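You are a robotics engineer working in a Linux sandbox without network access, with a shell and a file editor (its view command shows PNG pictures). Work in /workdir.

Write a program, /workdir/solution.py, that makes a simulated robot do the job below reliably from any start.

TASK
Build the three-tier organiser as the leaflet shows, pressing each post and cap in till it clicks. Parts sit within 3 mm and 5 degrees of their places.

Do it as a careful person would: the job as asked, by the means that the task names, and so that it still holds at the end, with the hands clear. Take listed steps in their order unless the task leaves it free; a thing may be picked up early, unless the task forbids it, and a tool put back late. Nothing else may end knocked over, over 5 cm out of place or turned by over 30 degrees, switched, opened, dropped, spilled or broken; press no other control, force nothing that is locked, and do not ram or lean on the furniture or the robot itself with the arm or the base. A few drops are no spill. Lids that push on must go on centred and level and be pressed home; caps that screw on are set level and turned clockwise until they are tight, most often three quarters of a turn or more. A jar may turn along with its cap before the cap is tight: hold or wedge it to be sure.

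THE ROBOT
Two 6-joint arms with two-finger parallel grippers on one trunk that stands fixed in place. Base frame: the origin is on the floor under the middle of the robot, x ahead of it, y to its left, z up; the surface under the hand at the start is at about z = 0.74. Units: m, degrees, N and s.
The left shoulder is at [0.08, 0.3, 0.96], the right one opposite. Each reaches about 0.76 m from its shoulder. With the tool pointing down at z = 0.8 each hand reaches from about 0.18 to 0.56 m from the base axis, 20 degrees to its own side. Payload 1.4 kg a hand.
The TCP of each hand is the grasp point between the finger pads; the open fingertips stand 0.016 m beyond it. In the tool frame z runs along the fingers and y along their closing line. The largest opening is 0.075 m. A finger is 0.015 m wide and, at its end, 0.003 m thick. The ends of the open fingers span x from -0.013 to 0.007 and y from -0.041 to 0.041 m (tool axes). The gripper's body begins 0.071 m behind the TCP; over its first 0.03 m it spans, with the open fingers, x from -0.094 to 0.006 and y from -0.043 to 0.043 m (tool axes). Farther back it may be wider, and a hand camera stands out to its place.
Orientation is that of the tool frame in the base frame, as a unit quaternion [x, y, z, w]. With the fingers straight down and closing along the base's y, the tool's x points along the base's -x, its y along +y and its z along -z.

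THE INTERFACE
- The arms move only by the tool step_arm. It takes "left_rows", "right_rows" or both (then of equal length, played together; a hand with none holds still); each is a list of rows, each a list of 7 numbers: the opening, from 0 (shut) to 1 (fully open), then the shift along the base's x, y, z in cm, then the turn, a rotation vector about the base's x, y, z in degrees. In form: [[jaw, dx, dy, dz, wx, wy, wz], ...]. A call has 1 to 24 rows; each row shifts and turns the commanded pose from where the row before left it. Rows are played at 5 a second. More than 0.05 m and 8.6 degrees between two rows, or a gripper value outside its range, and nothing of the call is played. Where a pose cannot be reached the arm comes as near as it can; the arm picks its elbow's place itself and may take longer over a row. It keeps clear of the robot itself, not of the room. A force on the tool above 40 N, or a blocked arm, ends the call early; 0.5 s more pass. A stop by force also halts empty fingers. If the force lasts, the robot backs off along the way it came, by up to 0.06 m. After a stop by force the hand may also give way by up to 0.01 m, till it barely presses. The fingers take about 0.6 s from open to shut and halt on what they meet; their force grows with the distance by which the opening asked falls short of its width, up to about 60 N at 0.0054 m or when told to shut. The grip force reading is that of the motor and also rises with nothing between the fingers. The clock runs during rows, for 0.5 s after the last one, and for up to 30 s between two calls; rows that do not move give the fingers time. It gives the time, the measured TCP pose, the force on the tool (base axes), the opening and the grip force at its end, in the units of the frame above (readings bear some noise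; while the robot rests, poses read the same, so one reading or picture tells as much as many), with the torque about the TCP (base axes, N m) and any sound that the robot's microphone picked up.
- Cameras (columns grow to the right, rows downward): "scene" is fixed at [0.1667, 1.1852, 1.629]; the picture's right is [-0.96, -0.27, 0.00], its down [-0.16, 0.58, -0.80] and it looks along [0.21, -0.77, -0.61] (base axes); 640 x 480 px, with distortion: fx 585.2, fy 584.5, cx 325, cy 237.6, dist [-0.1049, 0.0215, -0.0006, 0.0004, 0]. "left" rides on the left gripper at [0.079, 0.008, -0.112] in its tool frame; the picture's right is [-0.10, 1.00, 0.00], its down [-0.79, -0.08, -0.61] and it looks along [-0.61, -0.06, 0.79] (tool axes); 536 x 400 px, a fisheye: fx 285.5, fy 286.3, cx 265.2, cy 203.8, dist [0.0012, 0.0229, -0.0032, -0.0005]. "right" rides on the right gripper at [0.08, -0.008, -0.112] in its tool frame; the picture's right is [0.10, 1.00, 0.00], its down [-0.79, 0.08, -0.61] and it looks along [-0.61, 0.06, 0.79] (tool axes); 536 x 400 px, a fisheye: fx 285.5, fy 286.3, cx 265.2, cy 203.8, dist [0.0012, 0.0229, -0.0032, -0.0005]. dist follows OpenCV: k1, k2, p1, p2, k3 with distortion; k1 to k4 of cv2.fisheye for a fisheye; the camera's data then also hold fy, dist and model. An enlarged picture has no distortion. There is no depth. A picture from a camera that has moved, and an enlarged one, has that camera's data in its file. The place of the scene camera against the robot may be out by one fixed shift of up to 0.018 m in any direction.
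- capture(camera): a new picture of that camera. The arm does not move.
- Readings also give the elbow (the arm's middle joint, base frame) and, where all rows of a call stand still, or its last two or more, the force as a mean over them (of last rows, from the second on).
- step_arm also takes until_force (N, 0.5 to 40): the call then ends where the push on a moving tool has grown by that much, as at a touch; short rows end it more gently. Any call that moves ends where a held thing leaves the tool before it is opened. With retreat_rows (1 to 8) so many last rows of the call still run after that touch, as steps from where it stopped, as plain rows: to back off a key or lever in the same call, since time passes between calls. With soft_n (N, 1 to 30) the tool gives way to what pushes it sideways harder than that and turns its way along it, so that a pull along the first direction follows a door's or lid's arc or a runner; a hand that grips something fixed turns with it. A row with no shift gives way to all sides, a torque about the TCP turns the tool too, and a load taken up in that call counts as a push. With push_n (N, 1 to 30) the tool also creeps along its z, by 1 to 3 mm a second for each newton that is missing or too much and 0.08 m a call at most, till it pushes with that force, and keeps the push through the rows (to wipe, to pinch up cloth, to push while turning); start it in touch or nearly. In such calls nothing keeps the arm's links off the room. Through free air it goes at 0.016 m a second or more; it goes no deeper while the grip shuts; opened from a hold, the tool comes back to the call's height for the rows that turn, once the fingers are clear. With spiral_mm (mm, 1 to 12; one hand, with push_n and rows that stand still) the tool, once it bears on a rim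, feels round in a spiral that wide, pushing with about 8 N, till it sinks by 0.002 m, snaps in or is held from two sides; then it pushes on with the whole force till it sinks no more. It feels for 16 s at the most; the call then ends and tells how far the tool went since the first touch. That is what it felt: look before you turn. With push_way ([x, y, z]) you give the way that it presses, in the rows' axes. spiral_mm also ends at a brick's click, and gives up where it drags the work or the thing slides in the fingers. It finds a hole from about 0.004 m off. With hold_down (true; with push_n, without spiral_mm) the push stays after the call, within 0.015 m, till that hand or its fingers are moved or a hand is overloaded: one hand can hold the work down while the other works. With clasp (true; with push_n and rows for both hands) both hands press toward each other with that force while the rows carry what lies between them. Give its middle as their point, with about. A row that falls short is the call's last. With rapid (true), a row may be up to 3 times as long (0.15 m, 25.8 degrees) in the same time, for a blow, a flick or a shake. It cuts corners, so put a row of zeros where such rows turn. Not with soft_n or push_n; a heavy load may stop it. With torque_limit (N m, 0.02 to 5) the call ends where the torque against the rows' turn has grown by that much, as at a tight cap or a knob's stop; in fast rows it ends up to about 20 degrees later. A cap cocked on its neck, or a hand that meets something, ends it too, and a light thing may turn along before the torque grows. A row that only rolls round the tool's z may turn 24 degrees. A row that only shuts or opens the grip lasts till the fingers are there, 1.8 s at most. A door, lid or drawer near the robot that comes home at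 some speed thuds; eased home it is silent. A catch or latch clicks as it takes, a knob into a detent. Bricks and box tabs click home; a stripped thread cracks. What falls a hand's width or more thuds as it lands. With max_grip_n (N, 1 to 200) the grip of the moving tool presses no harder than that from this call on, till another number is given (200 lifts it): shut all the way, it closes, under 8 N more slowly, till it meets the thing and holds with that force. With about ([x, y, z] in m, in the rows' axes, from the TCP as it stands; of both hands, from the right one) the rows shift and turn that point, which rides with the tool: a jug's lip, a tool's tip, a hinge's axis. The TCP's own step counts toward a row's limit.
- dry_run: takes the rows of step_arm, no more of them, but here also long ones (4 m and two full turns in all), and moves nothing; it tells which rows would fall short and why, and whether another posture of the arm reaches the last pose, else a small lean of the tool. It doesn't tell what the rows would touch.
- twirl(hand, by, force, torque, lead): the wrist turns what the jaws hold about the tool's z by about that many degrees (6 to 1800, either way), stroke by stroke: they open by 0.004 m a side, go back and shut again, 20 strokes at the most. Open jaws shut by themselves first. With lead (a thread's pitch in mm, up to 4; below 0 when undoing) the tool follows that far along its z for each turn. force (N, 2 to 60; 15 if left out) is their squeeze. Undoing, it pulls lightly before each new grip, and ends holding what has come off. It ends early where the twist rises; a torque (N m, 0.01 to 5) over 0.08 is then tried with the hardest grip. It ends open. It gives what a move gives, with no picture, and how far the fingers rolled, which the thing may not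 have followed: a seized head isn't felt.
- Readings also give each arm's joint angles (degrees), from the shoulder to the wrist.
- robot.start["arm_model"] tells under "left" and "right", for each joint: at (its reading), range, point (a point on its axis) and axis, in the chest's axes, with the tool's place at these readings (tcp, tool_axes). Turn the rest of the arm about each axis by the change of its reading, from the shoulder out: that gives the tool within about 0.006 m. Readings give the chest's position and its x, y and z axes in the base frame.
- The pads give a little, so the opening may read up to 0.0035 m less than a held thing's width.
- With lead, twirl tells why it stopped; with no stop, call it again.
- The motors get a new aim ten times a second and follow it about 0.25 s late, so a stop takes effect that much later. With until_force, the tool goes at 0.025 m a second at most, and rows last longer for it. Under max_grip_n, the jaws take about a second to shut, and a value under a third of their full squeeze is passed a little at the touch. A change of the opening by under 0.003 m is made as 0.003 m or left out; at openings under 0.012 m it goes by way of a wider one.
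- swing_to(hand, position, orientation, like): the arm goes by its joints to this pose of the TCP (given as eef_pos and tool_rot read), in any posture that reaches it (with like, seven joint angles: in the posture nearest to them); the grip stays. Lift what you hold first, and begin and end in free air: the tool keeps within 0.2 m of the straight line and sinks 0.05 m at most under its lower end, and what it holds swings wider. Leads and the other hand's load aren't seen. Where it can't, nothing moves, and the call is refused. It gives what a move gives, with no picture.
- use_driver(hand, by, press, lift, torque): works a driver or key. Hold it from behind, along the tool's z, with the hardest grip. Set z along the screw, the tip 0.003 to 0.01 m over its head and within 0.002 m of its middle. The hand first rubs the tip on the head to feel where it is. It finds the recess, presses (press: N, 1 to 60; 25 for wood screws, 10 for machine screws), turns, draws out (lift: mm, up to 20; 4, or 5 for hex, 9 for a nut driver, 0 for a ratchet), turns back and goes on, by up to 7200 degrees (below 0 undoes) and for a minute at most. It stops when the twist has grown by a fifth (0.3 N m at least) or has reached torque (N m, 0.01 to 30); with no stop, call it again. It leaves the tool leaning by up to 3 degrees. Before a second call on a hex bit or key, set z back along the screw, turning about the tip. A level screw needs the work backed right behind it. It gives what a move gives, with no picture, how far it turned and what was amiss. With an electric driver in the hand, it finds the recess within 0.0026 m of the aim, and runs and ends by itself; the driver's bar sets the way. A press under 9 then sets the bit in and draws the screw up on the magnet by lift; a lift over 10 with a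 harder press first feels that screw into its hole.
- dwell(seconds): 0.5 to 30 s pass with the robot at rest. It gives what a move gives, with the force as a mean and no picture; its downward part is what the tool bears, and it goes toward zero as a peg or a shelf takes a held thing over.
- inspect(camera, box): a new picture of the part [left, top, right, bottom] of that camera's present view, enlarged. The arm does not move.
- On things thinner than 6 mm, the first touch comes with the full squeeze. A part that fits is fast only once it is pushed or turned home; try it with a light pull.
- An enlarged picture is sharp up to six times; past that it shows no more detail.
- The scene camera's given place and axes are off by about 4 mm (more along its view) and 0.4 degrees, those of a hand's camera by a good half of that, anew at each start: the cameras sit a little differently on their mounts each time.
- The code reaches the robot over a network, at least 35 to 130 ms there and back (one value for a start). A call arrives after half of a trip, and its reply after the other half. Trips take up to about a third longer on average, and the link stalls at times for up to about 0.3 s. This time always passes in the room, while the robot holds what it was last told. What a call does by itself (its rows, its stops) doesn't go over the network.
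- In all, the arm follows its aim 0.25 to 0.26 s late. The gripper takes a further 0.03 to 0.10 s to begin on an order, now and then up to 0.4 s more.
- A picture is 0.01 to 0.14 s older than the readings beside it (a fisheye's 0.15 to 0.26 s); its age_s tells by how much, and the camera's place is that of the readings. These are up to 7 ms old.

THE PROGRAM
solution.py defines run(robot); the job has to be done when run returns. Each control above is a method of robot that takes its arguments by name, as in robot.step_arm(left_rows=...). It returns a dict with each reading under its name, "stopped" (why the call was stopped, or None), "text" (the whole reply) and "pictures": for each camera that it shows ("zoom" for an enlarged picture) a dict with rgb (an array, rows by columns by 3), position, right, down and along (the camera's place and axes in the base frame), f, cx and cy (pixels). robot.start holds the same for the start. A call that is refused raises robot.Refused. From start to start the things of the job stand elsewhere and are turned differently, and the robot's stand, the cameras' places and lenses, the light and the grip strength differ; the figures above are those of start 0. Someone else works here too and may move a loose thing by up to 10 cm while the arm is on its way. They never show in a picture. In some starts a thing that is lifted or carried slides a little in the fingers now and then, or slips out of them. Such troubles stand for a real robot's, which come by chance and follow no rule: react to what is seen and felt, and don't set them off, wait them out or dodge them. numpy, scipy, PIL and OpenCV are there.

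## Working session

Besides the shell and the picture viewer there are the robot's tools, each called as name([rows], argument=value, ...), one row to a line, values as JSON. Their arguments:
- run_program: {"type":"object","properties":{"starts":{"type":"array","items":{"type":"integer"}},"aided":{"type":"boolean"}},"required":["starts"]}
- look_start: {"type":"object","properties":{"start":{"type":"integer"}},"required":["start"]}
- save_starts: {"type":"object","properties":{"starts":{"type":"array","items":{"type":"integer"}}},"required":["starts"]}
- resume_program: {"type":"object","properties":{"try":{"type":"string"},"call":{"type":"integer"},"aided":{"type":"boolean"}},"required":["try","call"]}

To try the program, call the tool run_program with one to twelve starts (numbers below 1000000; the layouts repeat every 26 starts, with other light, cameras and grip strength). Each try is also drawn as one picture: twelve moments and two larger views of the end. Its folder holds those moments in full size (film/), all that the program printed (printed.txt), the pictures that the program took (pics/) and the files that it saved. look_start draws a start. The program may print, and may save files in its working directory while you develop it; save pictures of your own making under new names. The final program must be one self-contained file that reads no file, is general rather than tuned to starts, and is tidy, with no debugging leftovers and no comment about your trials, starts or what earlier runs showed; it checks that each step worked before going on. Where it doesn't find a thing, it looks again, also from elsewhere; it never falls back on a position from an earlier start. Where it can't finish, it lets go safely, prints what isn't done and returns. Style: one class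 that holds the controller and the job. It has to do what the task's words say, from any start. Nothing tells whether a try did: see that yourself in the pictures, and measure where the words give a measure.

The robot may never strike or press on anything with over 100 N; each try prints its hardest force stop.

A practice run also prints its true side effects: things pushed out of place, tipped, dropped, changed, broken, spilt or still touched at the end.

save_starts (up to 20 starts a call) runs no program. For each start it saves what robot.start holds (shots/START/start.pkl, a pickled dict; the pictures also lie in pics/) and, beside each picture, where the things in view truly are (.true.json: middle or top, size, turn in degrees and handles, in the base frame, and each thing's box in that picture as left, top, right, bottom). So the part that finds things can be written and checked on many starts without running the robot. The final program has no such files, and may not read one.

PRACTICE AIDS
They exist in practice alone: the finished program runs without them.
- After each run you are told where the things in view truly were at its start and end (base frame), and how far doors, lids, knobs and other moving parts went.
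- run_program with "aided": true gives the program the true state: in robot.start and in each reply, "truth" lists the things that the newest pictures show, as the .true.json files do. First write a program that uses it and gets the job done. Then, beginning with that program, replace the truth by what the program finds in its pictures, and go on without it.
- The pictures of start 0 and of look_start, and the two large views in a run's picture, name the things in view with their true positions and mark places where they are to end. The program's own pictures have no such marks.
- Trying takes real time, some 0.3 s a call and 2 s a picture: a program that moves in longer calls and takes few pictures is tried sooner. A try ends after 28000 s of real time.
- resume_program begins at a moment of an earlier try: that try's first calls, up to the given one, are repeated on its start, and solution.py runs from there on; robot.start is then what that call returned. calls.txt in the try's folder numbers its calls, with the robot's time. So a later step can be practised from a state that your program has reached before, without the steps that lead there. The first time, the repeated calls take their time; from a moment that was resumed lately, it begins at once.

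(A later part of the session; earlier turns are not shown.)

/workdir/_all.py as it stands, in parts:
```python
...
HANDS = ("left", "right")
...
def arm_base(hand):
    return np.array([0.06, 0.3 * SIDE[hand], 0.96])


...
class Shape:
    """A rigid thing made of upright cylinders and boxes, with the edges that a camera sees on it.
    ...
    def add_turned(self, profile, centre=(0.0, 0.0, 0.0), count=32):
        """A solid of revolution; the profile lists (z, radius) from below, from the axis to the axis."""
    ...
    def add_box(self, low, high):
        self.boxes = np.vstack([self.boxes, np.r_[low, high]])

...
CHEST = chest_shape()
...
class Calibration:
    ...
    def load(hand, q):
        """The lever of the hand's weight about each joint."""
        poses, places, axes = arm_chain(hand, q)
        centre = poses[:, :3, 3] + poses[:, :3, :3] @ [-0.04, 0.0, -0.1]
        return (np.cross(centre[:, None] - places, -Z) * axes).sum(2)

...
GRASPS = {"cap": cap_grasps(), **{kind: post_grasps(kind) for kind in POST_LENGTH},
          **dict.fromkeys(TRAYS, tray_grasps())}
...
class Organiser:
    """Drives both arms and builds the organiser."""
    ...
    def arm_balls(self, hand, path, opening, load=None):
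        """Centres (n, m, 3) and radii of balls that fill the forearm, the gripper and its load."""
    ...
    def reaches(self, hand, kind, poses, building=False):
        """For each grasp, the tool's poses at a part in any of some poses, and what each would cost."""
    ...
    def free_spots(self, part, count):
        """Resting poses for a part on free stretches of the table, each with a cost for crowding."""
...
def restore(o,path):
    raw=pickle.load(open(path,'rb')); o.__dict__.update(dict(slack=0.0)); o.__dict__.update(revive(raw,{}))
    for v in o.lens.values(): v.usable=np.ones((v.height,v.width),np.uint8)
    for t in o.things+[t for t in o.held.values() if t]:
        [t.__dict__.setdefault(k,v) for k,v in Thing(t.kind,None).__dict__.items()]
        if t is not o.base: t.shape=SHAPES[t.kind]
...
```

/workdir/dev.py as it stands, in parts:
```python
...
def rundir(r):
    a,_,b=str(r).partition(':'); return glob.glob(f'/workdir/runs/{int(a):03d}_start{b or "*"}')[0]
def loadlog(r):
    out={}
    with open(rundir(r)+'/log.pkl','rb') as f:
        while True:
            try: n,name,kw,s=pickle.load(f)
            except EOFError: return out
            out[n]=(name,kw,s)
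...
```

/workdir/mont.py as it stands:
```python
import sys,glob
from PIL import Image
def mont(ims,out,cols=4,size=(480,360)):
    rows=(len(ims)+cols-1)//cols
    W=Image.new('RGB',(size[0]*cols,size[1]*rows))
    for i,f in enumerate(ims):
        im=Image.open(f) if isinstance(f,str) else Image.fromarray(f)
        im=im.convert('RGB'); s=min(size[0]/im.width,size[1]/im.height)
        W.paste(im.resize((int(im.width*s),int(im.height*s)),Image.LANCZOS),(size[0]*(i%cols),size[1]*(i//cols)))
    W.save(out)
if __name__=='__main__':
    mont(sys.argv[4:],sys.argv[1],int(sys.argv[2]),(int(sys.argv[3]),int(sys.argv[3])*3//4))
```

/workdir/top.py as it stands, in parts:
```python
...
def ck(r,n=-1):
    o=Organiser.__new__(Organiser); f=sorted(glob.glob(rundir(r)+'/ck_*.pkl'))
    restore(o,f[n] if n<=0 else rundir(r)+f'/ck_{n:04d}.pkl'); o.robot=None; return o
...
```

```bash
cd /workdir && python3 - <<'E'
from dev import *
out=pickle.load(open('runs/027_start0/dry.pkl','rb'))
g=np.array([o[1] for o in out]); bad=np.array(["body" in o[2] for o in out]); oth=[o[2] for o in out if 'body' not in o[2] and 'every' not in o[2]]
print(len(oth),oth[:3])
for lo in np.arange(-0.04,0.03,0.005):
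    m=(g>=lo)&(g<lo+0.005); print(round(lo,3),m.sum(),bad[m].sum())
o=Organiser.__new__(Organiser); restore(o,sorted(glob.glob('runs/026_start43/ck_*'))[0]); o.calibration.state[:]=0
for q,gap,t in out:
    if 'body' in t and gap>0.0 or 'body' not in t and gap<-0.015:
        c,rad=o.arm_balls('right',q[None],0.02); gaps=CHEST.gap(c[0])-rad; i=gaps.argmin()
        print(q.round(),round(gap,3),c[0][i].round(3),rad[i].round(3),t[60:120])
for q in ([55.9,25.9,142.5,-27.1,90.4,2.4],[55.8, 27.1, 143.4, -23, 90.6, 2.3]):
    c,rad=o.arm_balls('right',np.array([q]),0.02); gaps=CHEST.gap(c[0])-rad; i=gaps.argmin(); print(gaps[i],c[0][i],rad[i])
E
```

```text
0 []
-0.04 16 15
-0.035 24 19
-0.03 14 9
-0.025 18 12
-0.02 17 10
-0.015 22 12
-0.01 34 10
-0.005 28 8
-0.0 26 7
0.005 27 7
0.01 25 2
0.015 35 2
0.02 26 1
0.025 38 0
0.03 0 0
[ 25.  29. 127.  58.  84. -40.] 0.007 [ 0.17 -0.26  0.81] 0.002 t the robot's body; short by 0.035 m and 8.0 degrees; no cle
[ 21.  13. 139.  54. 108. -43.] 0.019 [ 0.19 -0.28  0.92] 0.017 t the robot's body; short by 0.013 m and 3.0 degrees; no cle
[ 15.  23. 145.  34. 110. -42.] 0.012 [ 0.19 -0.3   0.86] 0.017 t the robot's body; short by 0.036 m and 6.0 degrees; no cle
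[ 55.  27. 119.  35.  88.  77.] -0.015 [0.12 0.01 0.91] 0.024 
[ 43.   3. 133.  52.  72. -73.] 0.006 [ 0.17 -0.12  0.92] 0.013 t the robot's body; short by 0.011 m and 4.0 degrees; no cle
[ 47.   9. 153.   0.  87. -50.] 0.002 [ 0.14 -0.21  1.14] 0.05 t the robot's body; short by 0.01 m and 3.0 degrees; no clea
[ 70.  17. 131. -25.  61. -12.] -0.033 [0.13 0.15 0.87] 0.002 
[ 58.  40. 112. -25.  75.  82.] -0.022 [0.16 0.12 0.9 ] 0.024 
[ 19.  13. 139.  25.  98.  19.] -0.015 [ 0.17 -0.23  0.9 ] 0.024 
[ 59.  37. 116. -27.  87.  87.] -0.019 [0.16 0.14 0.9 ] 0.024 
[ 66.   2. 124.  49.  91.   9.] -0.022 [ 0.14 -0.08  0.88] 0.003 
[ 47.   4. 140.  18. 101.  66.] -0.018 [ 0.13 -0.07  0.91] 0.024 
[ 57.  12. 115.  58.  81.  50.] -0.021 [ 0.14 -0.04  0.88] 0.002 
[ 42.  22. 141.  33. 116.  30.] -0.039 [ 0.11 -0.21  0.89] 0.024 
[ 20.  17. 147.  20.  67.   8.] -0.033 [ 0.13 -0.25  0.89] 0.024 
[ 60.   2. 138.  43. 103. -71.] -0.026 [ 0.15 -0.1   0.89] 0.016 
[ 42.   1. 133.  57.  78.  93.] -0.023 [ 0.14 -0.11  0.87] 0.002 
[ -9.  13. 140.  45.  71. -46.] -0.015 [ 0.16 -0.4   0.91] 0.024 
[ 75.   4. 125.  42.  70.  47.] -0.025 [ 0.05 -0.02  0.88] 0.002 
[ 70.   9. 119.  49.  68.  52.] -0.022 [ 0.07 -0.02  0.88] 0.002 
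[-11.  17. 137.  59.  91. -99.] 0.003 [ 0.17 -0.38  0.81] 0.002 t the robot's body; short by 0.062 m and 11.0 degrees; no cl
[-17.  27. 138.  51.  70.  87.] 0.008 [ 0.19 -0.34  0.84] 0.016 t the robot's body; short by 0.015 m and 8.0 degrees; no cle
[ 50.  27. 113.  57.  62. -72.] 0.006 [ 0.18 -0.02  0.91] 0.016 t the robot's body; short by 0.013 m and 6.0 degrees; no cle
[ 58.  44. 116.  53. 112. -39.] 0.005 [ 0.18 -0.08  0.79] 0.018 t the robot's body; short by 0.009 m and 4.0 degrees; no cle
[ 33.  15. 135.  46.  85.  10.] 0.002 [ 0.16 -0.19  0.8 ] 0.002 t the robot's body; short by 0.021 m and 4.0 degrees; no cle
[ 43.   7. 144.   2.  93.  68.] -0.026 [ 0.15 -0.06  0.9 ] 0.024 
[  7.   4. 151.  23.  92.   3.] -0.027 [ 0.12 -0.3   0.91] 0.024 
[ 37.  32. 128.  30.  61.  87.] 0.015 [ 0.18 -0.05  0.77] 0.002 t the robot's body; short by 0.004 m and 2.0 degrees; no cle
[ 48.   1. 142.  10.  97.  30.] -0.025 [ 0.14 -0.14  0.9 ] 0.024 
[ 21.  19. 138.  48.  70. -82.] 0.013 [ 0.18 -0.23  0.78] 0.002 t the robot's body; short by 0.029 m and 7.0 degrees; no cle
[ 20.  24. 142.  37.  80.  88.] 0.0 [ 0.16 -0.17  0.76] 0.002 t the robot's body; short by 0.035 m and 16.0 degrees; no cl
[ 55.  21. 115.  32.  65.  16.] 0.007 [0.17 0.02 0.84] 0.002 t the robot's body; short by 0.017 m and 4.0 degrees; no cle
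[ 29.  16. 141.  19.  69.  30.] -0.017 [ 0.14 -0.17  0.91] 0.024 
[ 66.  30. 121. -22. 109.  89.] -0.031 [0.14 0.15 0.89] 0.024 
[ 64.   1. 130.  50.  62.  26.] -0.026 [ 0.07 -0.08  0.88] 0.002 
[ 26.  19. 144.  37. 100. -84.] 0.007 [ 0.19 -0.21  0.85] 0.018 t the robot's body; short by 0.025 m and 7.0 degrees; no cle
[ 18.  37. 129.  49.  98.  34.] -0.018 [ 0.16 -0.2   0.91] 0.024 
[ -5.  21. 151.  18. 117. -79.] 0.021 [ 0.2  -0.38  0.85] 0.017 t the robot's body; short by 0.007 m and 1.0 degrees; no cle
[ -6.  36. 126.  59.  97. -42.] 0.003 [ 0.17 -0.36  0.8 ] 0.002 t the robot's body; short by 0.037 m and 7.0 degrees; no cle
[ 56.  29. 116.  13.  93.  78.] -0.032 [0.15 0.06 0.89] 0.024 
[-19.   8. 139.  58.  71. -86.] 0.003 [ 0.18 -0.46  0.91] 0.024 t the robot's body; short by 0.036 m and 4.0 degrees; no cle
[ 10.   5. 147.  45.  84. -70.] 0.004 [ 0.18 -0.3   0.89] 0.017 t the robot's body; short by 0.048 m and 8.0 degrees; no cle
[ 37.  12. 151.  16. 117.  -4.] -0.031 [ 0.14 -0.28  0.9 ] 0.024 
-0.0022259659896986216 [ 0.18 -0.13  0.79] 0.023657563521517013
-0.014148781585889444 [ 0.17 -0.14  0.79] 0.023657563521517013
```

```bash
cd /workdir && python3 - <<'E'
from dev import *
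out=pickle.load(open('runs/027_start0/dry.pkl','rb'))
bad=np.array(["body" in o[2] for o in out]); Q=np.array([o[0] for o in out])
o=Organiser.__new__(Organiser); restore(o,sorted(glob.glob('runs/026_start43/ck_*'))[0]); o.calibration.state[:]=0
c,rad=o.arm_balls('right',Q,0.02); n=len(Q)
res=[]
for a in np.arange(0.16,0.23,0.005):
  for b in np.arange(0.84,0.92,0.005):
    for r in (0.05,0.06,0.07,0.08):
        s=Shape(); s.add_box([-0.15,-0.47,0.6],[a,0.47,b]); s.add_turned([(-0.1,0),(-0.1,r),(0.15,r),(0.15,0)],arm_base('right'))
        g=(s.gap(c.reshape(-1,3)).reshape(n,-1)-rad).min(1)
        res.append((((g<0)!=bad).sum(),((g>0)&bad).sum(),round(a,3),round(b,3),r))
res.sort(); print(res[:10]); print([r for r in res if r[1]<=2][:10])
a,b,r=res[0][2:]
s=Shape(); s.add_box([-0.15,-0.47,0.6],[a,0.47,b]); s.add_turned([(-0.1,0),(-0.1,r),(0.15,r),(0.15,0)],arm_base('right'))
G=(s.gap(c.reshape(-1,3)).reshape(n,-1)-rad); g=G.min(1)
for i in np.nonzero(((g<0)!=bad)&(abs(g)>0.006))[0]: print(Q[i].round(),g[i].round(3),c[i,G[i].argmin()].round(3),out[i][2][70:120])
for q in ([55.9,25.9,142.5,-27.1,90.4,2.4],[55.8, 27.1, 143.4, -23, 90.6, 2.3]):
    c,rad=o.arm_balls('right',np.array([q]),0.02); gaps=s.gap(c[0])-rad; i=gaps.argmin(); print(gaps[i],c[0][i],rad[i])
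E
```

```text
[(np.int64(25), np.int64(9), np.float64(0.175), np.float64(0.855), 0.05), (np.int64(25), np.int64(13), np.float64(0.17), np.float64(0.855), 0.05), (np.int64(26), np.int64(12), np.float64(0.17), np.float64(0.86), 0.05), (np.int64(26), np.int64(12), np.float64(0.175), np.float64(0.85), 0.05), (np.int64(27), np.int64(17), np.float64(0.17), np.float64(0.85), 0.05), (np.int64(28), np.int64(8), np.float64(0.18), np.float64(0.85), 0.05), (np.int64(29), np.int64(16), np.float64(0.175), np.float64(0.845), 0.05), (np.int64(29), np.int64(21), np.float64(0.17), np.float64(0.845), 0.05), (np.int64(29), np.int64(24), np.float64(0.165), np.float64(0.855), 0.05), (np.int64(30), np.int64(7), np.float64(0.18), np.float64(0.855), 0.05)]
[(np.int64(34), np.int64(2), np.float64(0.185), np.float64(0.855), 0.05), (np.int64(39), np.int64(2), np.float64(0.185), np.float64(0.86), 0.05), (np.int64(41), np.int64(2), np.float64(0.18), np.float64(0.87), 0.05), (np.int64(41), np.int64(2), np.float64(0.185), np.float64(0.855), 0.06), (np.int64(45), np.int64(2), np.float64(0.185), np.float64(0.865), 0.05), (np.int64(46), np.int64(2), np.float64(0.185), np.float64(0.86), 0.06), (np.int64(47), np.int64(2), np.float64(0.18), np.float64(0.875), 0.05), (np.int64(47), np.int64(2), np.float64(0.19), np.float64(0.855), 0.05), (np.int64(48), np.int64(2), np.float64(0.18), np.float64(0.87), 0.06), (np.int64(51), np.int64(0), np.float64(0.185), np.float64(0.87), 0.05)]
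[ 21.  13. 139.  54. 108. -43.] 0.008 [ 0.19 -0.34  0.84] t's body; short by 0.013 m and 3.0 degrees; no cle
[ 43.   3. 133.  52.  72. -73.] 0.006 [ 0.18 -0.15  0.86] t's body; short by 0.011 m and 4.0 degrees; no cle
[ 49.  31. 110.  58.  79.  48.] -0.011 [ 0.17 -0.08  0.82] 
[ 70.  17. 131. -25.  61. -12.] -0.021 [ 0.18 -0.    0.86] 
[ 70.  20. 119.   9.  79. -77.] 0.006 [0.18 0.09 0.87] t's body; short by 0.012 m and 7.0 degrees; no cle
[ 13.  26. 136.  41. 116.  72.] -0.007 [ 0.19 -0.17  0.85] 
[ 38.   7. 146.  17.  66.  48.] -0.009 [ 0.17 -0.09  0.8 ] 
[ 43.  33. 123.  42.  82.  41.] -0.007 [ 0.17 -0.1   0.76] 
[ 62.  19. 154. -52.  92.  -9.] -0.006 [ 0.18 -0.02  0.85] 
[ 13.  21. 140.  38.  83.  42.] -0.006 [ 0.17 -0.22  0.78] 
[  7.   4. 151.  23.  92.   3.] -0.01 [ 0.12 -0.3   0.91] 
[ 65.   8. 129.  44.  60.  58.] 0.013 [ 0.06 -0.04  0.87] t's body; short by 0.076 m and 19.0 degrees; no cl
[ 67.   0. 138.  -1.  79.  46.] 0.015 [0.14 0.06 0.87] t's body; short by 0.008 m and 1.0 degrees; no cle
[ -8.  18. 141.  22. 119.  24.] -0.007 [ 0.17 -0.3   0.87] 
[ 18.  37. 129.  49.  98.  34.] -0.012 [ 0.17 -0.27  0.77] 
[ -5.  21. 151.  18. 117. -79.] 0.006 [ 0.2  -0.38  0.85] t's body; short by 0.007 m and 1.0 degrees; no cle
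-0.017225965989698607 [ 0.18 -0.13  0.79] 0.023657563521517013
-0.02914878158588943 [ 0.17 -0.14  0.79] 0.023657563521517013
```

View /workdir/start0/pics/000_scene.png

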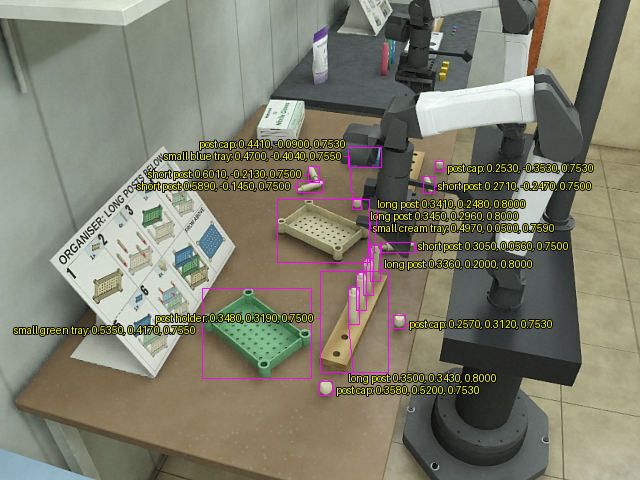

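```bash
cd /workdir && python3 - <<'E'
from dev import *
for r in ['26:36','26:45','25:40']:
    print(r)
    for c in sorted(glob.glob(rundir(r)+'/ck_*'))[::2]:
        o=Organiser.__new__(Organiser); restore(o,c)
        print(c[-8:-4],*[o.friction[h].state[:,0].round(1) for h in HANDS])
E
```

```text
26:36
0078 [-0.1  0.  -0.1 -0.  -0.   0. ] [ 0.1 -0.1  0.2 -0.1 -0.   0.2]
0104 [-0.1  0.  -0.1 -0.  -0.   0. ] [-0.1  0.1 -0.2  0.2 -0.2  0.1]
0155 [-0.  -0.4  0.4 -0.3 -0.1 -0.2] [-0.   0.2  0.1 -0.2 -0.   0.1]
0215 [ 0.   0.1 -0.5  0.1 -0.3  0.1] [-0.  -0.1  0.3 -0.1 -0.3  0.1]
0280 [-0.1 -0.1 -0.2 -0.1 -0.2  0.1] [-0.  -0.1  0.3 -0.1 -0.3  0.1]
0341 [ 0.  -0.1 -0.3 -0.1  0.2  0.1] [-0.  -0.1  0.3 -0.1 -0.3  0.1]
0408 [ 0.1  0.  -0.1 -0.2  0.1  0.2] [ 0.1 -0.1 -0.3 -0.  -0.1  0.3]
0445 [ 0.1  0.  -0.1 -0.2  0.1  0.2] [ 0.1 -0.1 -0.3  0.1  0.   0. ]
0454 [ 0.1 -0.2 -0.1 -0.   0.1  0.3] [-0.   0.1 -0.2 -0.1  0.1  0.1]
0484 [ 0.1 -0.2 -0.1 -0.   0.1  0.3] [-0.1 -0.2 -0.2 -0.2  0.2  0.2]
0502 [ 0.1 -0.2 -0.1 -0.   0.1  0.3] [ 0.3  0.   0.4 -0.1  0.9  0.3]
0518 [ 0.1 -0.2 -0.1 -0.   0.1  0.3] [ 0.2  0.1 -0.   0.1  0.1  0. ]
0537 [ 0.1 -0.2 -0.1 -0.   0.1  0.3] [ 0.2 -0.1 -0.1  0.2  0.1 -0.1]
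0573 [ 0.1 -0.2 -0.1 -0.   0.1  0.3] [ 0.1 -0.5  0.5 -0.4  0.   0. ]
0625 [ 0.1 -0.2 -0.1 -0.   0.1  0.3] [-0.  -0.1 -0.2 -1.  -0.2  0.1]
0693 [ 0.1 -0.2 -0.1 -0.   0.1  0.3] [-0.2 -0.2  0.1 -0.  -0.2 -0.2]
0758 [ 0.2 -0.4 -0.1  0.  -0.1  0.4] [-0.1 -0.4  0.3 -0.2 -0.4 -0.1]
26:45
0089 [ 0.2 -0.  -0.   0.3 -0.1  0.2] [-0.1 -0.2  0.4  0.  -0.1 -0.3]
0137 [-0.  -0.4  0.1  0.1  0.1 -0.1] [ 0.  -0.2 -0.  -0.3  0.4  0. ]
0204 [ 0.2 -0.3  0.  -0.3 -0.2  0.2] [-0.2  0.   0.1 -0.2  0.1 -0.1]
0270 [ 0.1  0.2 -0.5 -0.2 -0.2 -0.1] [-0.2  0.   0.1 -0.2  0.1 -0.1]
0337 [ 0.   0.7 -1.2  0.5 -0.1  0.3] [-0.2  0.   0.1 -0.2  0.1 -0.1]
0394 [ 0.2  0.7 -0.4  0.3 -0.3  0.4] [ 0.2 -0.1 -0.1 -0.2 -0.2  0.3]
0456 [ 0.1  0.4 -0.7 -0.1 -0.1  0.4] [ 0.   0.1  0.1 -0.2 -0.  -0. ]
0512 [ 0.3  0.3 -0.4  0.3 -0.2  0.5] [ 0.2 -0.3 -0.  -0.1 -0.1  0.3]
0576 [ 0.   0.2 -0.7  0.1 -0.3  0.2] [ 0.  -0.7  0.3 -0.4 -0.2 -0. ]
0639 [ 0.3  0.3 -0.6  0.2 -0.4  0.5] [-0.1 -0.4  0.4 -0.3  0.2 -0.1]
25:40
0071 [ 0.2 -0.1 -0.1  0.1 -0.1  0.2] [-0.1  0.1  0.1  0.2 -0.3 -0.2]
0111 [-0.1 -0.3  0.1 -0.1 -0.1 -0.2] [-0.1  0.1  0.1  0.2 -0.3 -0.2]
0159 [-0.1 -0.3 -0.1  0.1 -0.  -0.1] [-0.2  0.2 -0.1  0.1 -0.2 -0.1]
0213 [-0.2 -0.2  0.1  0.1 -0.2 -0.2] [-0.1  0.2 -0.4  0.2 -0.2 -0.1]
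0278 [ 0.2 -0.3  0.1 -0.1  0.1 -0.2] [-0.1  0.2 -0.4  0.2 -0.2 -0.1]
0359 [ 0.  -0.  -0.3  0.4  0.1 -0.1] [-0.1  0.2 -0.4  0.2 -0.2 -0.1]
0428 [-0.2  0.1 -0.2  0.1 -0.1 -0.5] [-0.1  0.1 -0.1 -0.4 -0.1 -0. ]
0489 [-0.1  0.3 -0.2 -0.   0.  -0.4] [-0.1  0.5 -1.1  0.7 -0.1 -0.2]
0526 [-0.1  0.3 -0.2 -0.   0.  -0.4] [-0.1  0.5 -1.   0.4 -0.3  0. ]
0583 [-0.1  0.3 -0.2 -0.   0.  -0.4] [-0.1 -0.4  0.1 -0.8 -0.5  0.2]
0647 [-0.1 -0.2  0.1 -0.1 -0.2 -0.1] [-0.1  0.4 -0.4  0.  -0.9  0.1]
```

```bash
cd /workdir && grep -n -E "^(move|TROUBLE|\[ck|site)" runs/026_start47/notes.txt | cut -c1-170 | head -90; grep -n -E "^(move|TROUBLE|\[ck|site)" runs/026_start43/notes.txt | cut -c1-170 | head -40; cat top.py
```

```text
40:[ck 89 t=110] long
41:site [ 0.45 -0.04] 90.0 3
42:move shift short left cost 2.8 beta 60 pick [ 33.  46.  93.  13. 101.  25.] place [-8. 51. 83. 15. 94. 10.]
50:[ck 110 t=154] long
51:move shift short left cost 5.2 beta 54 pick [ 29.  69.  50.  44.  53. -95.] place [  7.  50.  85.  22.  61. -51.]
59:[ck 135 t=197] long
60:move shift short right cost 5.8 beta -105 pick [22. 49. 85. 29. 94. 26.] place [  6.  61.  60.  56. 104.  95.]
68:[ck 157 t=238] long
69:move shift cream right cost 2.6 beta -41 pick [ 32.  62.  64.  13. 103.  22.] place [ 20.  22. 139. -23.  72. -16.]
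77:[ck 179 t=271] long
78:move BUILD long right cost 1.0 beta -52 pick [ 48.  43. 108. -25.  89.   6.] place [ 20.  31. 124. -30.  89.   5.]
92:[ck 210 t=328] long
93:move BUILD long right cost 1.0 beta -52 pick [ 51.  49.  96. -18.  92.   8.] place [ 36.  44.  99. -18.  88.   4.]
107:[ck 243 t=368] long
108:move BUILD long right cost 1.0 beta -52 pick [ 51.  56.  81. -12.  86.   2.] place [ 44.  32. 123. -30.  88.   3.]
123:[ck 279 t=413] long
124:move BUILD long right cost 1.2 beta -52 pick [54. 65. 63. -3. 88.  4.] place [ 34.  19. 144. -32. 114.  27.]
138:[ck 312 t=457] green
139:move BUILD green left cost 2.1 beta -24 pick [  4.  65.  52.  46. 109.  57.] place [ 29.  56.  42.  66.  69. -56.]
152:TROUBLE the left arm cannot follow that line
153:[ck 346 t=507] green
154:TROUBLE there is no room to put the green tray down
155:[ck 348 t=509] green
158:move BUILD green left cost 1.8 beta -24 pick [ 11.  66.  51.  42. 105.  43.] place [ 36.  32.  85.  46.  70. -49.]
170:[ck 394 t=566] short
171:move BUILD short left cost 1.5 beta 48 pick [ -8.  46. 100.  -9.  96.  10.] place [ 58.  36.  85.  60. 136. -82.]
187:[ck 430 t=611] short
188:move BUILD short right cost 1.5 beta 54 pick [ -4.  63.  60.  59.  53. -96.] place [ 50.  36.  92.  68. 139. -64.]
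202:[ck 464 t=661] short
203:move BUILD short left cost 1.7 beta 48 pick [  5.  50.  90.  14.  56. -50.] place [ 48.  47.  67.  57. 137. -96.]
218:[ck 497 t=710] short
219:move BUILD short right cost 2.1 beta 54 pick [-20.  67.  51.  68. 121. 109.] place [-1. 46. 74. 59. 34. 91.]
232:[ck 530 t=758] blue
233:move BUILD blue right cost 1.9 beta -24 pick [-8. 71. 41. 41. 90.  8.] place [25. 17. 87. 51. 97. 26.]
238:TROUBLE the right arm cannot follow that line
239:[ck 544 t=776] blue
242:move BUILD blue right cost 1.2 beta -24 pick [-24.  64.  56.  34.  87.   1.] place [24. 20. 83. 52. 97. 25.]
290:TROUBLE the blue tray does not go into its seat
291:[ck 680 t=968] blue
294:move BUILD blue right cost 1.8 beta -24 pick [ 4. 56. 71. 26. 85. -2.] place [ 44.  49.  36.  75. 104.  46.]
302:TROUBLE the right arm cannot follow that line
303:[ck 712 t=1010] blue
306:move BUILD blue right cost 1.2 beta -24 pick [-9. 64. 57. 33. 90.  8.] place [24. 20. 83. 53. 98. 27.]
357:TROUBLE the blue tray does not go into its seat
358:[ck 869 t=1224] blue
361:move BUILD blue right cost 1.1 beta -24 pick [-9. 65. 53. 36. 91.  9.] place [23. 23. 79. 54. 98. 27.]
409:TROUBLE the blue tray does not go into its seat
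410:[ck 1024 t=1433] blue
413:move BUILD blue right cost 1.7 beta -24 pick [-17.  68.  46.  41.  78. -20.] place [25. 18. 86. 52. 98. 29.]
463:TROUBLE the blue tray does not go into its seat
464:[ck 1157 t=1620] blue
467:move BUILD blue right cost 1.4 beta -24 pick [-19.  64.  55.  34.  86.  -1.] place [25. 18. 86. 52. 99. 30.]
515:TROUBLE the blue tray does not go into its seat
516:[ck 1296 t=1815] blue
519:move BUILD blue right cost 2.0 beta -24 pick [ 9. 61. 61. 31. 87.  2.] place [ 44.  50.  34.  76. 105.  48.]
527:TROUBLE the right arm cannot follow that line
528:[ck 1330 t=1858] blue
531:move BUILD blue right cost 1.4 beta -24 pick [-9. 65. 54. 34. 87.  1.] place [25. 18. 86. 53. 99. 30.]
579:TROUBLE the blue tray does not go into its seat
580:[ck 1475 t=2058] blue
583:move BUILD blue right cost 1.2 beta -24 pick [ 6. 65. 54. 37. 96. 23.] place [24. 20. 83. 53. 99. 29.]
631:TROUBLE the blue tray does not go into its seat
632:[ck 1621 t=2266] blue
635:move BUILD blue right cost 1.2 beta -24 pick [-18.  64.  56.  35.  81. -14.] place [24. 20. 83. 53. 99. 29.]
683:TROUBLE the blue tray does not go into its seat
684:[ck 1774 t=2500] blue
687:move BUILD blue right cost 1.1 beta -24 pick [-7. 64. 56. 35. 97. 23.] place [21. 26. 75. 54. 95. 21.]
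696:TROUBLE the organiser is not where it was
697:[ck 1812 t=2545] blue
698:TROUBLE there is no room to put the blue tray down
699:[ck 1812 t=2545] blue
706:move BUILD blue right cost 1.2 beta -24 pick [-18.  63.  58.  33.  82. -11.] place [20. 26. 75. 53. 93. 16.]
724:TROUBLE the organiser is not where it was
725:[ck 1894 t=2666] blue
729:TROUBLE the right arm stopped: stopped in row 2 (right hand): the force on the tool passed its limit at 40 N (the readings are from after the stop); the commanded pos
45:[ck 96 t=126] long
46:site [ 0.35 -0.04] 90.0 1
47:move shift short right cost 2.3 beta 54 pick [ 34.  27. 132. -13.  76. -19.] place [15. 48. 91.  5. 97. 14.]
55:[ck 117 t=164] long
56:move shift cream right cost 0.6 beta -24 pick [21. 59. 63. 32. 91.  6.] place [ 33.  39.  99.  26.  69. -53.]
64:[ck 139 t=194] long
65:move BUILD long left cost 0.9 beta 48 pick [-14.  51.  93.  68.  53.  42.] place [16. 53. 79. 60. 45. 69.]
79:[ck 169 t=268] long
80:move BUILD long right cost 1.0 beta -52 pick [ 55.  39. 114. -25. 103.  15.] place [ 55.  23. 138. -35.  89.   3.]
103:TROUBLE the right arm stopped: stopped in row 16 (right hand): the force on the tool passed its limit at 40 N (the readings are from after the stop); the commanded po
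104:[ck 212 t=336] long
107:TROUBLE there is no room to put the long post down
108:[ck 214 t=338] long
111:TROUBLE there is no room to put the long post down
112:[ck 216 t=341] long
115:TROUBLE there is no room to put the long post down
116:[ck 218 t=343] long
119:TROUBLE there is no room to put the long post down
120:[ck 220 t=345] long
123:TROUBLE there is no room to put the long post down
124:[ck 222 t=347] long
127:TROUBLE there is no room to put the long post down
128:[ck 224 t=349] long
131:TROUBLE there is no room to put the long post down
132:[ck 226 t=351] long
135:TROUBLE there is no room to put the long post down
136:[ck 228 t=354] long
139:TROUBLE there is no room to put the long post down
140:[ck 230 t=356] long
143:TROUBLE there is no room to put the long post down
144:[ck 232 t=358] long
147:TROUBLE there is no room to put the long post down
148:[ck 234 t=360] long
151:TROUBLE there is no room to put the long post down
152:[ck 236 t=362] long
155:TROUBLE there is no room to put the long post down
156:[ck 238 t=365] long
159:TROUBLE there is no room to put the long post down
from dev import *
def topview(o,path='pics/a.png',extra=(),ret=False,S=1000):
    W,H=int(1.5*S),int(0.85*S)
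    def px(p): return (int(W/2-p[1]*S),int((0.95-p[0])*S))
    im=np.full((H,W,3),235,np.uint8)
    yy,xx=np.mgrid[:H,:W]; P=np.stack([0.95-yy/S,(W/2-xx)/S],-1)
    c=o.clutter[Chart.cells(P)]; im[c<0]=(150,150,150)
    hull=cv2.convexHull(np.float32(o.ground))[:,0]; cv2.polylines(im,[np.array([px(p) for p in hull])],True,(200,170,120),1)
    col={'cream':(200,180,90),'green':(40,170,70),'blue':(50,110,220),'long':(160,60,20),'short':(220,60,160),'cap':(220,20,20),'holder':(180,130,40)}
    for t in list(o.things)+list(extra):
        if t.kind=='holder':
            h=HOLDER_SIZE/2; cv2.polylines(im,[np.array([px(apply(t.pose,h*[i,j,0])) for i,j in((1,1),(1,-1),(-1,-1),(-1,1))])],True,col[t.kind],2); continue
        b=part_balls(t.kind)
        for p,r in zip(apply(t.pose,b[:,:3]),b[:,3]): cv2.circle(im,px(p),int(r*S),col[t.kind],-1 if t.attitude!='inverted' else 2)
        if t.kind in LENGTH and t.attitude=='lying': cv2.circle(im,px(apply(t.pose,LENGTH[t.kind]*Z)),3,(0,0,0),-1)
    for h in HANDS: cv2.circle(im,px(arm_base(h)+0.05*X),8,(0,0,0),-1)
    if ret: return im
    cv2.imwrite(path,im[:,:,::-1])
def ck(r,n=-1):
    o=Organiser.__new__(Organiser); f=sorted(glob.glob(rundir(r)+'/ck_*.pkl'))
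    restore(o,f[n] if n<=0 else rundir(r)+f'/ck_{n:04d}.pkl'); o.robot=None; return o
if __name__=='__main__':
    ims=[topview(ck(r),ret=True) for r in sys.argv[1:]]
    mont(ims,'pics/a.png',1 if len(ims)<3 else 2,(900,510))
```

```bash
cd /workdir && sed -n 139,157p runs/026_start47/notes.txt | cut -c1-150; sed -n 233,241p runs/026_start47/notes.txt | cut -c1-150; sed -n 294,303p runs/026_start47/notes.txt | cut -c1-150; cat > t33.py <<'E'
from top import *
for r,n in (('26:43',214),('26:47',346)):
    o=ck(r,n); hand=[h for h in HANDS if o.held[h]][0]; part,grasp=o.held[hand],o.grip[hand]
    print(r,part.kind,part.attitude, grasp in GRASPS[part.kind])
    i=min(range(len(GRASPS[part.kind])),key=lambda i: np.abs(GRASPS[part.kind][i].pose-grasp.pose).max()+abs(GRASPS[part.kind][i].opening-grasp.opening))
    sp=o.free_spots(part,80); print(len(sp)); ok=0
    for pose,cr in sp:
        tools,costs=o.reaches(hand,part.kind,[pose]); ok+=np.isfinite(costs[i]).any()
    print('reachable',ok)
E
python3 t33.py
```

```text
move BUILD green left cost 2.1 beta -24 pick [  4.  65.  52.  46. 109.  57.] place [ 29.  56.  42.  66.  69. -56.]
sight green 0.7 442 [ 2.32  1.05 -0.52]
sight green 0.67 412 [ 0.8  -0.01  0.96]
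settled [-1.9   0.   -0.44]
width 0.0025 51.0
load green 0.62 271 [ 0.17  0.25 -0.01] [ 0.22 -0.59  0.19]
load green 0.59 260 [-0.04 -0.17  0.09] [-0.2  -0.04  0.07]
sight cream 0.71 704 [5.7  0.18 0.47]
load green 0.59 258 [-0.06  0.1  -0.15] [-0.12  0.01  0.07]
entry [ 0.71 -0.28 14.76]
load green 0.6 261 [0.02 0.05 0.05] [ 0.65 -0.02 -0.31]
height [10.25 11.06 11.01 10.2 ] [-0.12  2.09]
MISSED
TROUBLE the left arm cannot follow that line
[ck 346 t=507] green
TROUBLE there is no room to put the green tray down
[ck 348 t=509] green
load green 0.64 281 [ 0.16  0.   -0.06] [-0.6   0.06  0.23]
sight green 0.72 369 [-7.98 -0.09  0.25]
move BUILD blue right cost 1.9 beta -24 pick [-8. 71. 41. 41. 90.  8.] place [25. 17. 87. 51. 97. 26.]
sight blue 0.73 504 [6.47 0.31 2.02]
sight blue 0.73 486 [2.19 2.45 0.62]
settled [ 0.08 -0.31  1.24]
width 0.0025 50.9
TROUBLE the right arm cannot follow that line
[ck 544 t=776] blue
load blue 0.64 333 [-3.17 -0.03 -2.53] [ 0.07 -0.64 -0.19]
sight blue 0.56 373 [ 9.61  6.88 -0.63]
move BUILD blue right cost 1.8 beta -24 pick [ 4. 56. 71. 26. 85. -2.] place [ 44.  49.  36.  75. 104.  46.]
sight blue 0.76 505 [-0.08  1.84 -0.73]
sight blue 0.76 479 [-0.28 -1.02 -0.86]
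settled [0.29 0.26 0.14]
width 0.0024 50.9
load blue 0.63 303 [-0.84 -0.13 -0.06] [-0.1  -0.73  0.14]
load blue 0.57 276 [ 0.   -0.05 -0.17] [-0.17  0.13  0.07]
sight cream 0.68 641 [ 0.72 -0.21  0.38]
TROUBLE the right arm cannot follow that line
[ck 712 t=1010] blue
26:43 long lying False
42
reachable 0
26:47 green inverted False
2
reachable 0
```

```bash
cd /workdir && awk '/\] cap/{f=1} f' runs/026_start31/notes.txt | grep -v -E "^[0-9]+\.0 " | grep -v -E "^(entry|height|sight|load|settled|width)" | cut -c1-150 | head -90
```

```text
[ck 535 t=767] cap
move BUILD cap left cost 1.1 beta -24 pick [-16.  34. 112.  10.  91.  -1.] place [25. 22. 76. 59. 92.  3.]
relocate cap [0.74, 0.26] 53 [-0.29 -2.3  -0.91]
relocate cap [0.73] 53 [ 0.23 -0.27  0.17]
[ck 570 t=818] cap
move BUILD cap right cost 1.1 beta -24 pick [ 21.  37. 106.  12.  92.   1.] place [42.  6. 95. 53. 89. -5.]
relocate cap [0.76, 0.32] 54 [-2.78 -2.99 -1.51]
relocate cap [0.76] 57 [ 0.03  0.7  -0.31]
[ck 603 t=867] cap
move BUILD cap right cost 1.2 beta -34 pick [ 30.  22. 139. -16.  91.   0.] place [57. 26. 72. 46. 91.  1.]
relocate cap [0.16, 0.13] 13 [ 8.94 24.87  0.31]
TROUBLE the cap is not where it was
[ck 607 t=877] cap
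search ['cap'] right [ -6.44  -8.4  123.91  44.22  59.76  93.5 ]
move shift cap left cost 10.4 beta 137 pick [-30.  34. 128. -24.  94.   1.] place [ 16.  61.  77.  21.  59. 110.]
relocate cap [0.69, 0.23] 61 [-3.18 -3.09 -1.98]
relocate cap [0.68] 60 [-0.04  0.21 -0.1 ]
relocate cap [0.3, 0.32] 25 [-3.36  7.96  0.07]
TROUBLE the cap is not where it was
[ck 638 t=958] cap
search ['cap'] left [-7.9  39.01 64.98 78.34 66.14 55.38]
search ['cap'] right [12.6  42.22 51.38 70.62 59.89  1.61]
search ['cap'] left [ 43.35  22.24  77.86  84.26 120.29 -87.35]
gone holder [0.38 0.33 0.75]
move shift cap right cost 5.9 beta -54 pick [22. 80. 38. 47. 55. 96.] place [ 25.  43. 117. -35. 101.   6.]
relocate cap [0.32, 0.38] 26 [ 3.35 -0.36 -0.28]
TROUBLE the cap is not where it was
[ck 663 t=1021] cap
search ['cap'] right [10.27 35.79 63.93 72.9  77.73 76.85]
search ['cap'] left [-5.73 32.54 92.33 57.43 58.85 37.53]
search ['cap'] left [ 13.48  43.34  72.31  73.29 123.92 -89.64]
search ['cap'] left [-12.46  29.31  81.93  84.61  55.75  71.89]
search ['cap'] right [ 27.81  18.93  94.88  73.01 112.31 -97.19]
move shift cap right cost 10.8 beta 132 pick [ 19.  33. 139. -41.  91.  -1.] place [ 14.  75.  45.  70. 119. -53.]
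relocate cap [0.71, 0.28] 63 [0.68 1.26 0.36]
relocate cap [0.68] 60 [-0.06 -0.17 -0.11]
relocate cap [0.76, 0.35] 54 [1.48 1.61 1.03]
[ck 708 t=1135] cap
search ['cap'] left [ 10.6   44.97  46.31  81.2  122.42 -25.54]
search ['cap'] left [ 30.54  26.96  70.07  54.09 109.3  -67.18]
search ['cap'] right [ 42.51  37.14  52.04  67.14 114.68 -84.86]
search ['cap'] right [-3.24 31.47 66.49 80.62 56.79 59.05]
search ['cap'] right [-44.84  38.19  47.4   70.08  74.74  71.69]
move BUILD cap right cost 3.0 beta 42 pick [-13.  53.  84.  36.  43. -85.] place [13. 32. 77. 66. 48. 94.]
relocate cap [0.76, 0.51] 47 [-1.28 -1.   -0.84]
relocate cap [0.74] 46 [ 1.16 -0.66  0.56]
[ck 767 t=1235] cap
search ['cap'] left [10.92 48.2  53.16 59.41 60.17 86.97]
search ['cap'] left [ 3.44 34.59 64.16 78.67 96.68 40.05]
search ['cap'] right [13.3  41.46 74.53 38.2  67.91 97.37]
search ['cap'] right [  5.59  37.91  76.54  65.2  122.96 -97.15]
search ['cap'] left [-10.32  41.75  62.32  82.71  67.64  30.76]
search ['cap'] right [ 25.16  23.22  76.25  75.46 110.46 -72.93]
search ['cap'] left [ -0.61  39.38  80.29  83.38 110.47 -25.3 ]
search ['cap'] left [-19.01  27.49  87.31  74.32 124.55 -91.84]
search ['cap'] left [-18.49  33.84  63.44  81.95  59.62  80.89]
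search ['cap'] right [-16.29  22.68  86.4   54.94 114.73 -67.38]
search ['cap'] right [-24.    48.32  59.76  71.7  111.57 -95.97]
search ['cap'] right [ 3.97 48.92 62.05 68.51 55.24 89.51]
TROUBLE cannot find the cap
[ck 838 t=1360] cap
search ['cap'] right [ 7.2  38.73 46.52 76.16 63.81 55.82]
search ['cap'] left [-1.69 26.1  99.82 37.24 67.5  82.94]
search ['cap'] right [ 6.05 41.47 61.14 77.3  68.34 54.83]
search ['cap'] left [ -9.05  35.56  68.78  82.77 106.82 -19.16]
search ['cap'] left [ -3.29  20.7  101.97  52.01  59.58  81.47]
search ['cap'] left [-2.33 32.98 88.48 74.94 56.44 93.9 ]
search ['cap'] right [-23.12   3.76 113.74  33.93 106.68 -94.98]
search ['cap'] left [-23.35  44.57  56.93  84.31 115.55 -90.65]
search ['cap'] right [-32.74  45.44  83.61  70.01  56.55  66.68]
search ['cap'] right [ 36.53  31.62  62.51  80.46 117.43 -56.42]
search ['cap'] left [-33.29  43.9   79.94  69.93  58.17  93.94]
search ['cap'] right [-5.41 22.37 76.85 67.18 62.03 96.73]
TROUBLE cannot find the cap
[ck 905 t=1498] cap
search ['cap'] right [ 18.44  45.68  60.73  60.88 110.83 -26.69]
search ['cap'] left [12.62 41.87 48.04 68.29 68.95 45.42]
move BUILD cap right cost 4.6 beta 42 pick [ 25.  76.  40.  45.  44. -80.] place [ 40.  36.  70.  61.  49. 105.]
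relocate cap [0.33, 0.32] 18 [-5.13  3.64 -0.46]
TROUBLE the cap is not where it was
[ck 922 t=1542] cap
search ['cap'] left [-2.36 19.15 86.   57.45 70.45 85.96]
search ['cap'] right [ 7.07 37.13 53.18 70.74 62.38 35.94]
search ['cap'] right [10.87 42.42 59.94 60.64 78.14 81.11]
search ['cap'] left [ 12.96  28.9   84.39  42.22 105.09 -44.73]
search ['cap'] right [-41.21  46.97  65.08  76.78  63.94  56.01]
search ['cap'] left [ 26.36  46.66  45.02  68.25  83.87 -99.9 ]
search ['cap'] left [-23.23  23.47  86.36  53.84  90.78 -98.14]
search ['cap'] right [ -1.55  15.68  92.94  68.39 119.67 -45.97]
search ['cap'] left [-47.9   39.65  59.92  51.48  69.19  87.94]
```

```bash
cd /workdir && awk '/\] cap/{f=1} f' runs/026_start51/notes.txt | grep -v -E "^[0-9]+\.0 " | grep -v -E "^(entry|height|sight|search)" | cut -c1-150 | head -90
```

```text
[ck 531 t=833] cap
move BUILD cap right cost 1.1 beta -12 pick [-7. 49. 81. 34. 91. -0.] place [35.  8. 91. 66. 91.  1.]
relocate cap [0.15, 0.29] 24 [-19.72   1.47  26.6 ]
TROUBLE the cap is not where it was
[ck 534 t=841] cap
move BUILD cap left cost 1.1 beta -12 pick [ -6.  17. 138.  12.  91.  -1.] place [42. 18. 80. 69. 89. -8.]
relocate cap [0.72, 0.38] 49 [-0.82 -0.78 -0.45]
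relocate cap [0.7] 49 [ 0.22 -0.12 -0.11]
settled [-0.2  -0.35 -0.46]
width 0.0212 50.1
load cap 0.67 33 [-0.45  0.12  1.32] [ 0.07  0.05 -0.03]
load cap 0.64 32 [-0.01  0.02 -0.  ] [ 0.04  0.05 -0.01]
load cap 0.66 33 [-0.02 -0.04  0.12] [-0.02 -0.09  0.01]
[ck 570 t=893] cap
move BUILD cap right cost 2.5 beta 42 pick [ -4.  33. 135. -38.  98.   7.] place [  7.   6. 111.  62.  49.  89.]
relocate cap [0.75, 0.53] 42 [-2.37 -0.39  0.83]
relocate cap [0.75] 46 [-0.34  0.1  -0.07]
settled [-1.78 -0.47 -1.4 ]
width 0.0209 50.4
load cap 0.59 24 [-0.53 -0.29  0.13] [ 0.07 -0.38 -0.05]
load cap 0.69 28 [ 0.07 -0.06  0.28] [-0.67 -0.76 -0.64]
load cap 0.72 30 [ 0.14 -0.05 -0.22] [-0.19 -0.17 -0.19]
[ck 604 t=944] cap
move shift cap right cost 10.0 beta 137 pick [ 15.  39. 117. -21.  84.  -7.] place [  4.  69.  60.  70. 121. -35.]
relocate cap [0.71, 0.27] 62 [-8.08 -1.17 -2.18]
relocate cap [0.72] 64 [-0.24  1.78  0.26]
settled [0.82 0.2  0.71]
width 0.0212 50.1
load cap 0.65 41 [-0.5  -0.11  0.66] [0.01 0.1  0.04]
load cap 0.6 38 [-1.82  0.23  2.63] [ 0.13  3.24 -0.24]
relocate cap [0.35, 0.34] 25 [4.76 7.04 0.6 ]
TROUBLE the cap is not where it was
[ck 626 t=1010] cap
move shift cap right cost 9.5 beta 132 pick [ 10.  32. 138. -41.  86.  -4.] place [ -9.  63.  69.  56. 120. -68.]
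relocate cap [0.64, 0.27] 57 [-5.53 -0.35 -2.06]
relocate cap [0.61] 53 [0.31 0.32 0.01]
settled [0.19 0.02 0.71]
width 0.0212 49.7
load cap 0.58 31 [-0.88 -0.11  0.25] [-0.1   0.8   0.16]
load cap 0.65 35 [ 0.22 -0.05 -0.26] [-0.01 -0.1   0.04]
relocate cap [0.75, 0.35] 55 [0.91 1.53 0.64]
[ck 673 t=1116] cap
move BUILD cap right cost 3.1 beta 42 pick [ -38.   57.   76.   55.   46. -103.] place [ 5. 22. 92. 59. 49. 99.]
relocate cap [0.75, 0.53] 46 [-0.33 -0.6   0.12]
relocate cap [0.72] 44 [ 0.02 -0.54  0.21]
settled [0.06 0.76 1.36]
width 0.0209 49.3
load cap 0.59 26 [ 0.07 -0.27  1.22] [ 0.07  0.35 -0.08]
load cap 0.68 30 [ 0.26 -0.03 -0.25] [-0.37 -0.25 -0.34]
load cap 0.69 30 [-0.04 -0.01  0.04] [-0.11  0.06 -0.11]
[ck 732 t=1211] cap
move shift cap right cost 4.7 beta 42 pick [-26.  39. 114.  10.  46. -68.] place [-11.  65.  71.  60.  53.  64.]
relocate cap [0.39, 0.35] 22 [-3.82  7.61  0.8 ]
TROUBLE the cap is not where it was
[ck 752 t=1249] cap
move shift cap right cost 4.5 beta 42 pick [-26.  38. 115.   9.  46. -68.] place [-4. 70. 60. 64. 52. 66.]
relocate cap [0.39, 0.38] 22 [-3.17  5.61  0.33]
TROUBLE the cap is not where it was
[ck 759 t=1274] cap
move shift cap right cost 1.5 beta 50 pick [-23.  37. 114.  11.  55. -64.] place [ -9.  47.  95.   9.  60. -46.]
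relocate cap [0.48, 0.38] 32 [ 0.24  9.21 -2.1 ]
relocate cap [0.48] 30 [-0.13  0.35 -0.53]
TROUBLE the cap is not where it was
[ck 802 t=1362] cap
TROUBLE cannot find the cap
[ck 865 t=1485] cap
TROUBLE cannot find the cap
[ck 939 t=1628] cap
TROUBLE cannot find the cap
[ck 1008 t=1764] cap
move BUILD cap right cost 1.3 beta -34 pick [-12.  27. 129. -13.  90.  -1.] place [43. 32. 63. 48. 91.  1.]
relocate cap [0.3, 0.24] 24 [-1.67  2.6  -1.16]
TROUBLE the cap is not where it was
[ck 1041 t=1819] cap
TROUBLE cannot find the cap
[ck 1105 t=1948] cap
TROUBLE cannot find the cap
[ck 1176 t=2085] cap
move shift cap right cost 4.3 beta 42 pick [-26.  39. 113.  15.  45. -74.] place [-6. 66. 69. 58. 52. 68.]
relocate cap [0.38, 0.35] 22 [-0.37  4.71  0.48]
TROUBLE the cap is not where it was
[ck 1196 t=2129] cap
TROUBLE cannot find the cap
[ck 1268 t=2268] cap
TROUBLE cannot find the cap
[ck 1337 t=2414] cap
TROUBLE cannot find the cap
[ck 1405 t=2556] cap
TROUBLE cannot find the cap
[ck 1477 t=2707] cap
```

```bash
cd /workdir && cat t13.py t28.py; python3 - <<'E'
from dev import *
for r,a,b in (('26:51',604,626),('26:51',732,759),('26:31',603,663)):
    log=loadlog(r); print(r,[(n,log[n][0][:3]) for n in range(a,b+1) if log[n][0]!='step_arm'])
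E
```

```text
from dev import *
r=sys.argv[1]; log=loadlog(r); ims=[]
for n in map(int,sys.argv[2:]):
    p=list(decoded(log[n][2])['pictures'].values())[0]; im=np.ascontiguousarray(p['rgb']); cv2.putText(im,f'{n}',(5,30),0,0.8,(255,255,0),2); ims.append(im)
mont(ims,'pics/a.png',min(len(ims),4),(440,440))
# replay from checkpoint(s) and draw every tray/part fit:  t28.py RUN:START CK [kinds] [max]
from dev import *
import dev
ims=[]
r,n=sys.argv[1],int(sys.argv[2]); which=sys.argv[3] if len(sys.argv)>3 else 'tray'; most=int(sys.argv[4]) if len(sys.argv)>4 else 4
o=replay(r,n); dev.note=lambda *a: print(o.robot.n,*a)
ft,fp=dev.fit_tray,dev.fit_part
def keep(view,shape,f,others):
    im=draw(view,[(shape,f.pose,(255,0,0),others)],1); cv2.putText(im,f'{o.robot.n} {f.score:.2f} {f.count:.0f}',(5,30),0,0.8,(255,255,0),2); ims.append(im)
    if len(ims)>=most: raise Ended()
def fit_tray(view,kind,start,prior,reach,others=(),shape=None):
    f=ft(view,kind,start,prior,reach,others,shape); keep(view,shape or SHAPES[kind],f,others); return f
def fit_part(view,shape,expected,prior,reach,others,tries=2):
    f=fp(view,shape,expected,prior,reach,others,tries); keep(view,shape,f,others); return f
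if 'tray' in which: dev.fit_tray=fit_tray
if 'part' in which: dev.fit_part=fit_part
try: o.build()
except Ended as e: pass
mont(ims[-int(sys.argv[5]):] if len(sys.argv)>5 else ims,'pics/a.png',min(len(ims),3),(536,440))
26:51 [(608, 'ins'), (610, 'ins'), (617, 'ins'), (620, 'ins'), (626, 'ins')]
26:51 [(735, 'cap'), (736, 'ins'), (737, 'ins'), (740, 'cap'), (741, 'ins'), (742, 'ins'), (743, 'ins'), (746, 'cap'), (747, 'ins'), (748, 'ins'), (749, 'ins'), (752, 'ins'), (755, 'cap'), (756, 'ins'), (759, 'ins')]
26:31 [(607, 'ins'), (613, 'cap'), (614, 'ins'), (615, 'ins'), (616, 'ins'), (620, 'ins'), (622, 'ins'), (629, 'ins'), (632, 'ins'), (638, 'ins'), (643, 'cap'), (644, 'ins'), (645, 'ins'), (646, 'ins'), (651, 'cap'), (652, 'ins'), (657, 'cap'), (658, 'ins'), (663, 'ins')]
```

```bash
cd /workdir && python3 t13.py 26:51 608 617 620 626 736 737 741 742 747 748 752 759
```

```text
(no output)
```

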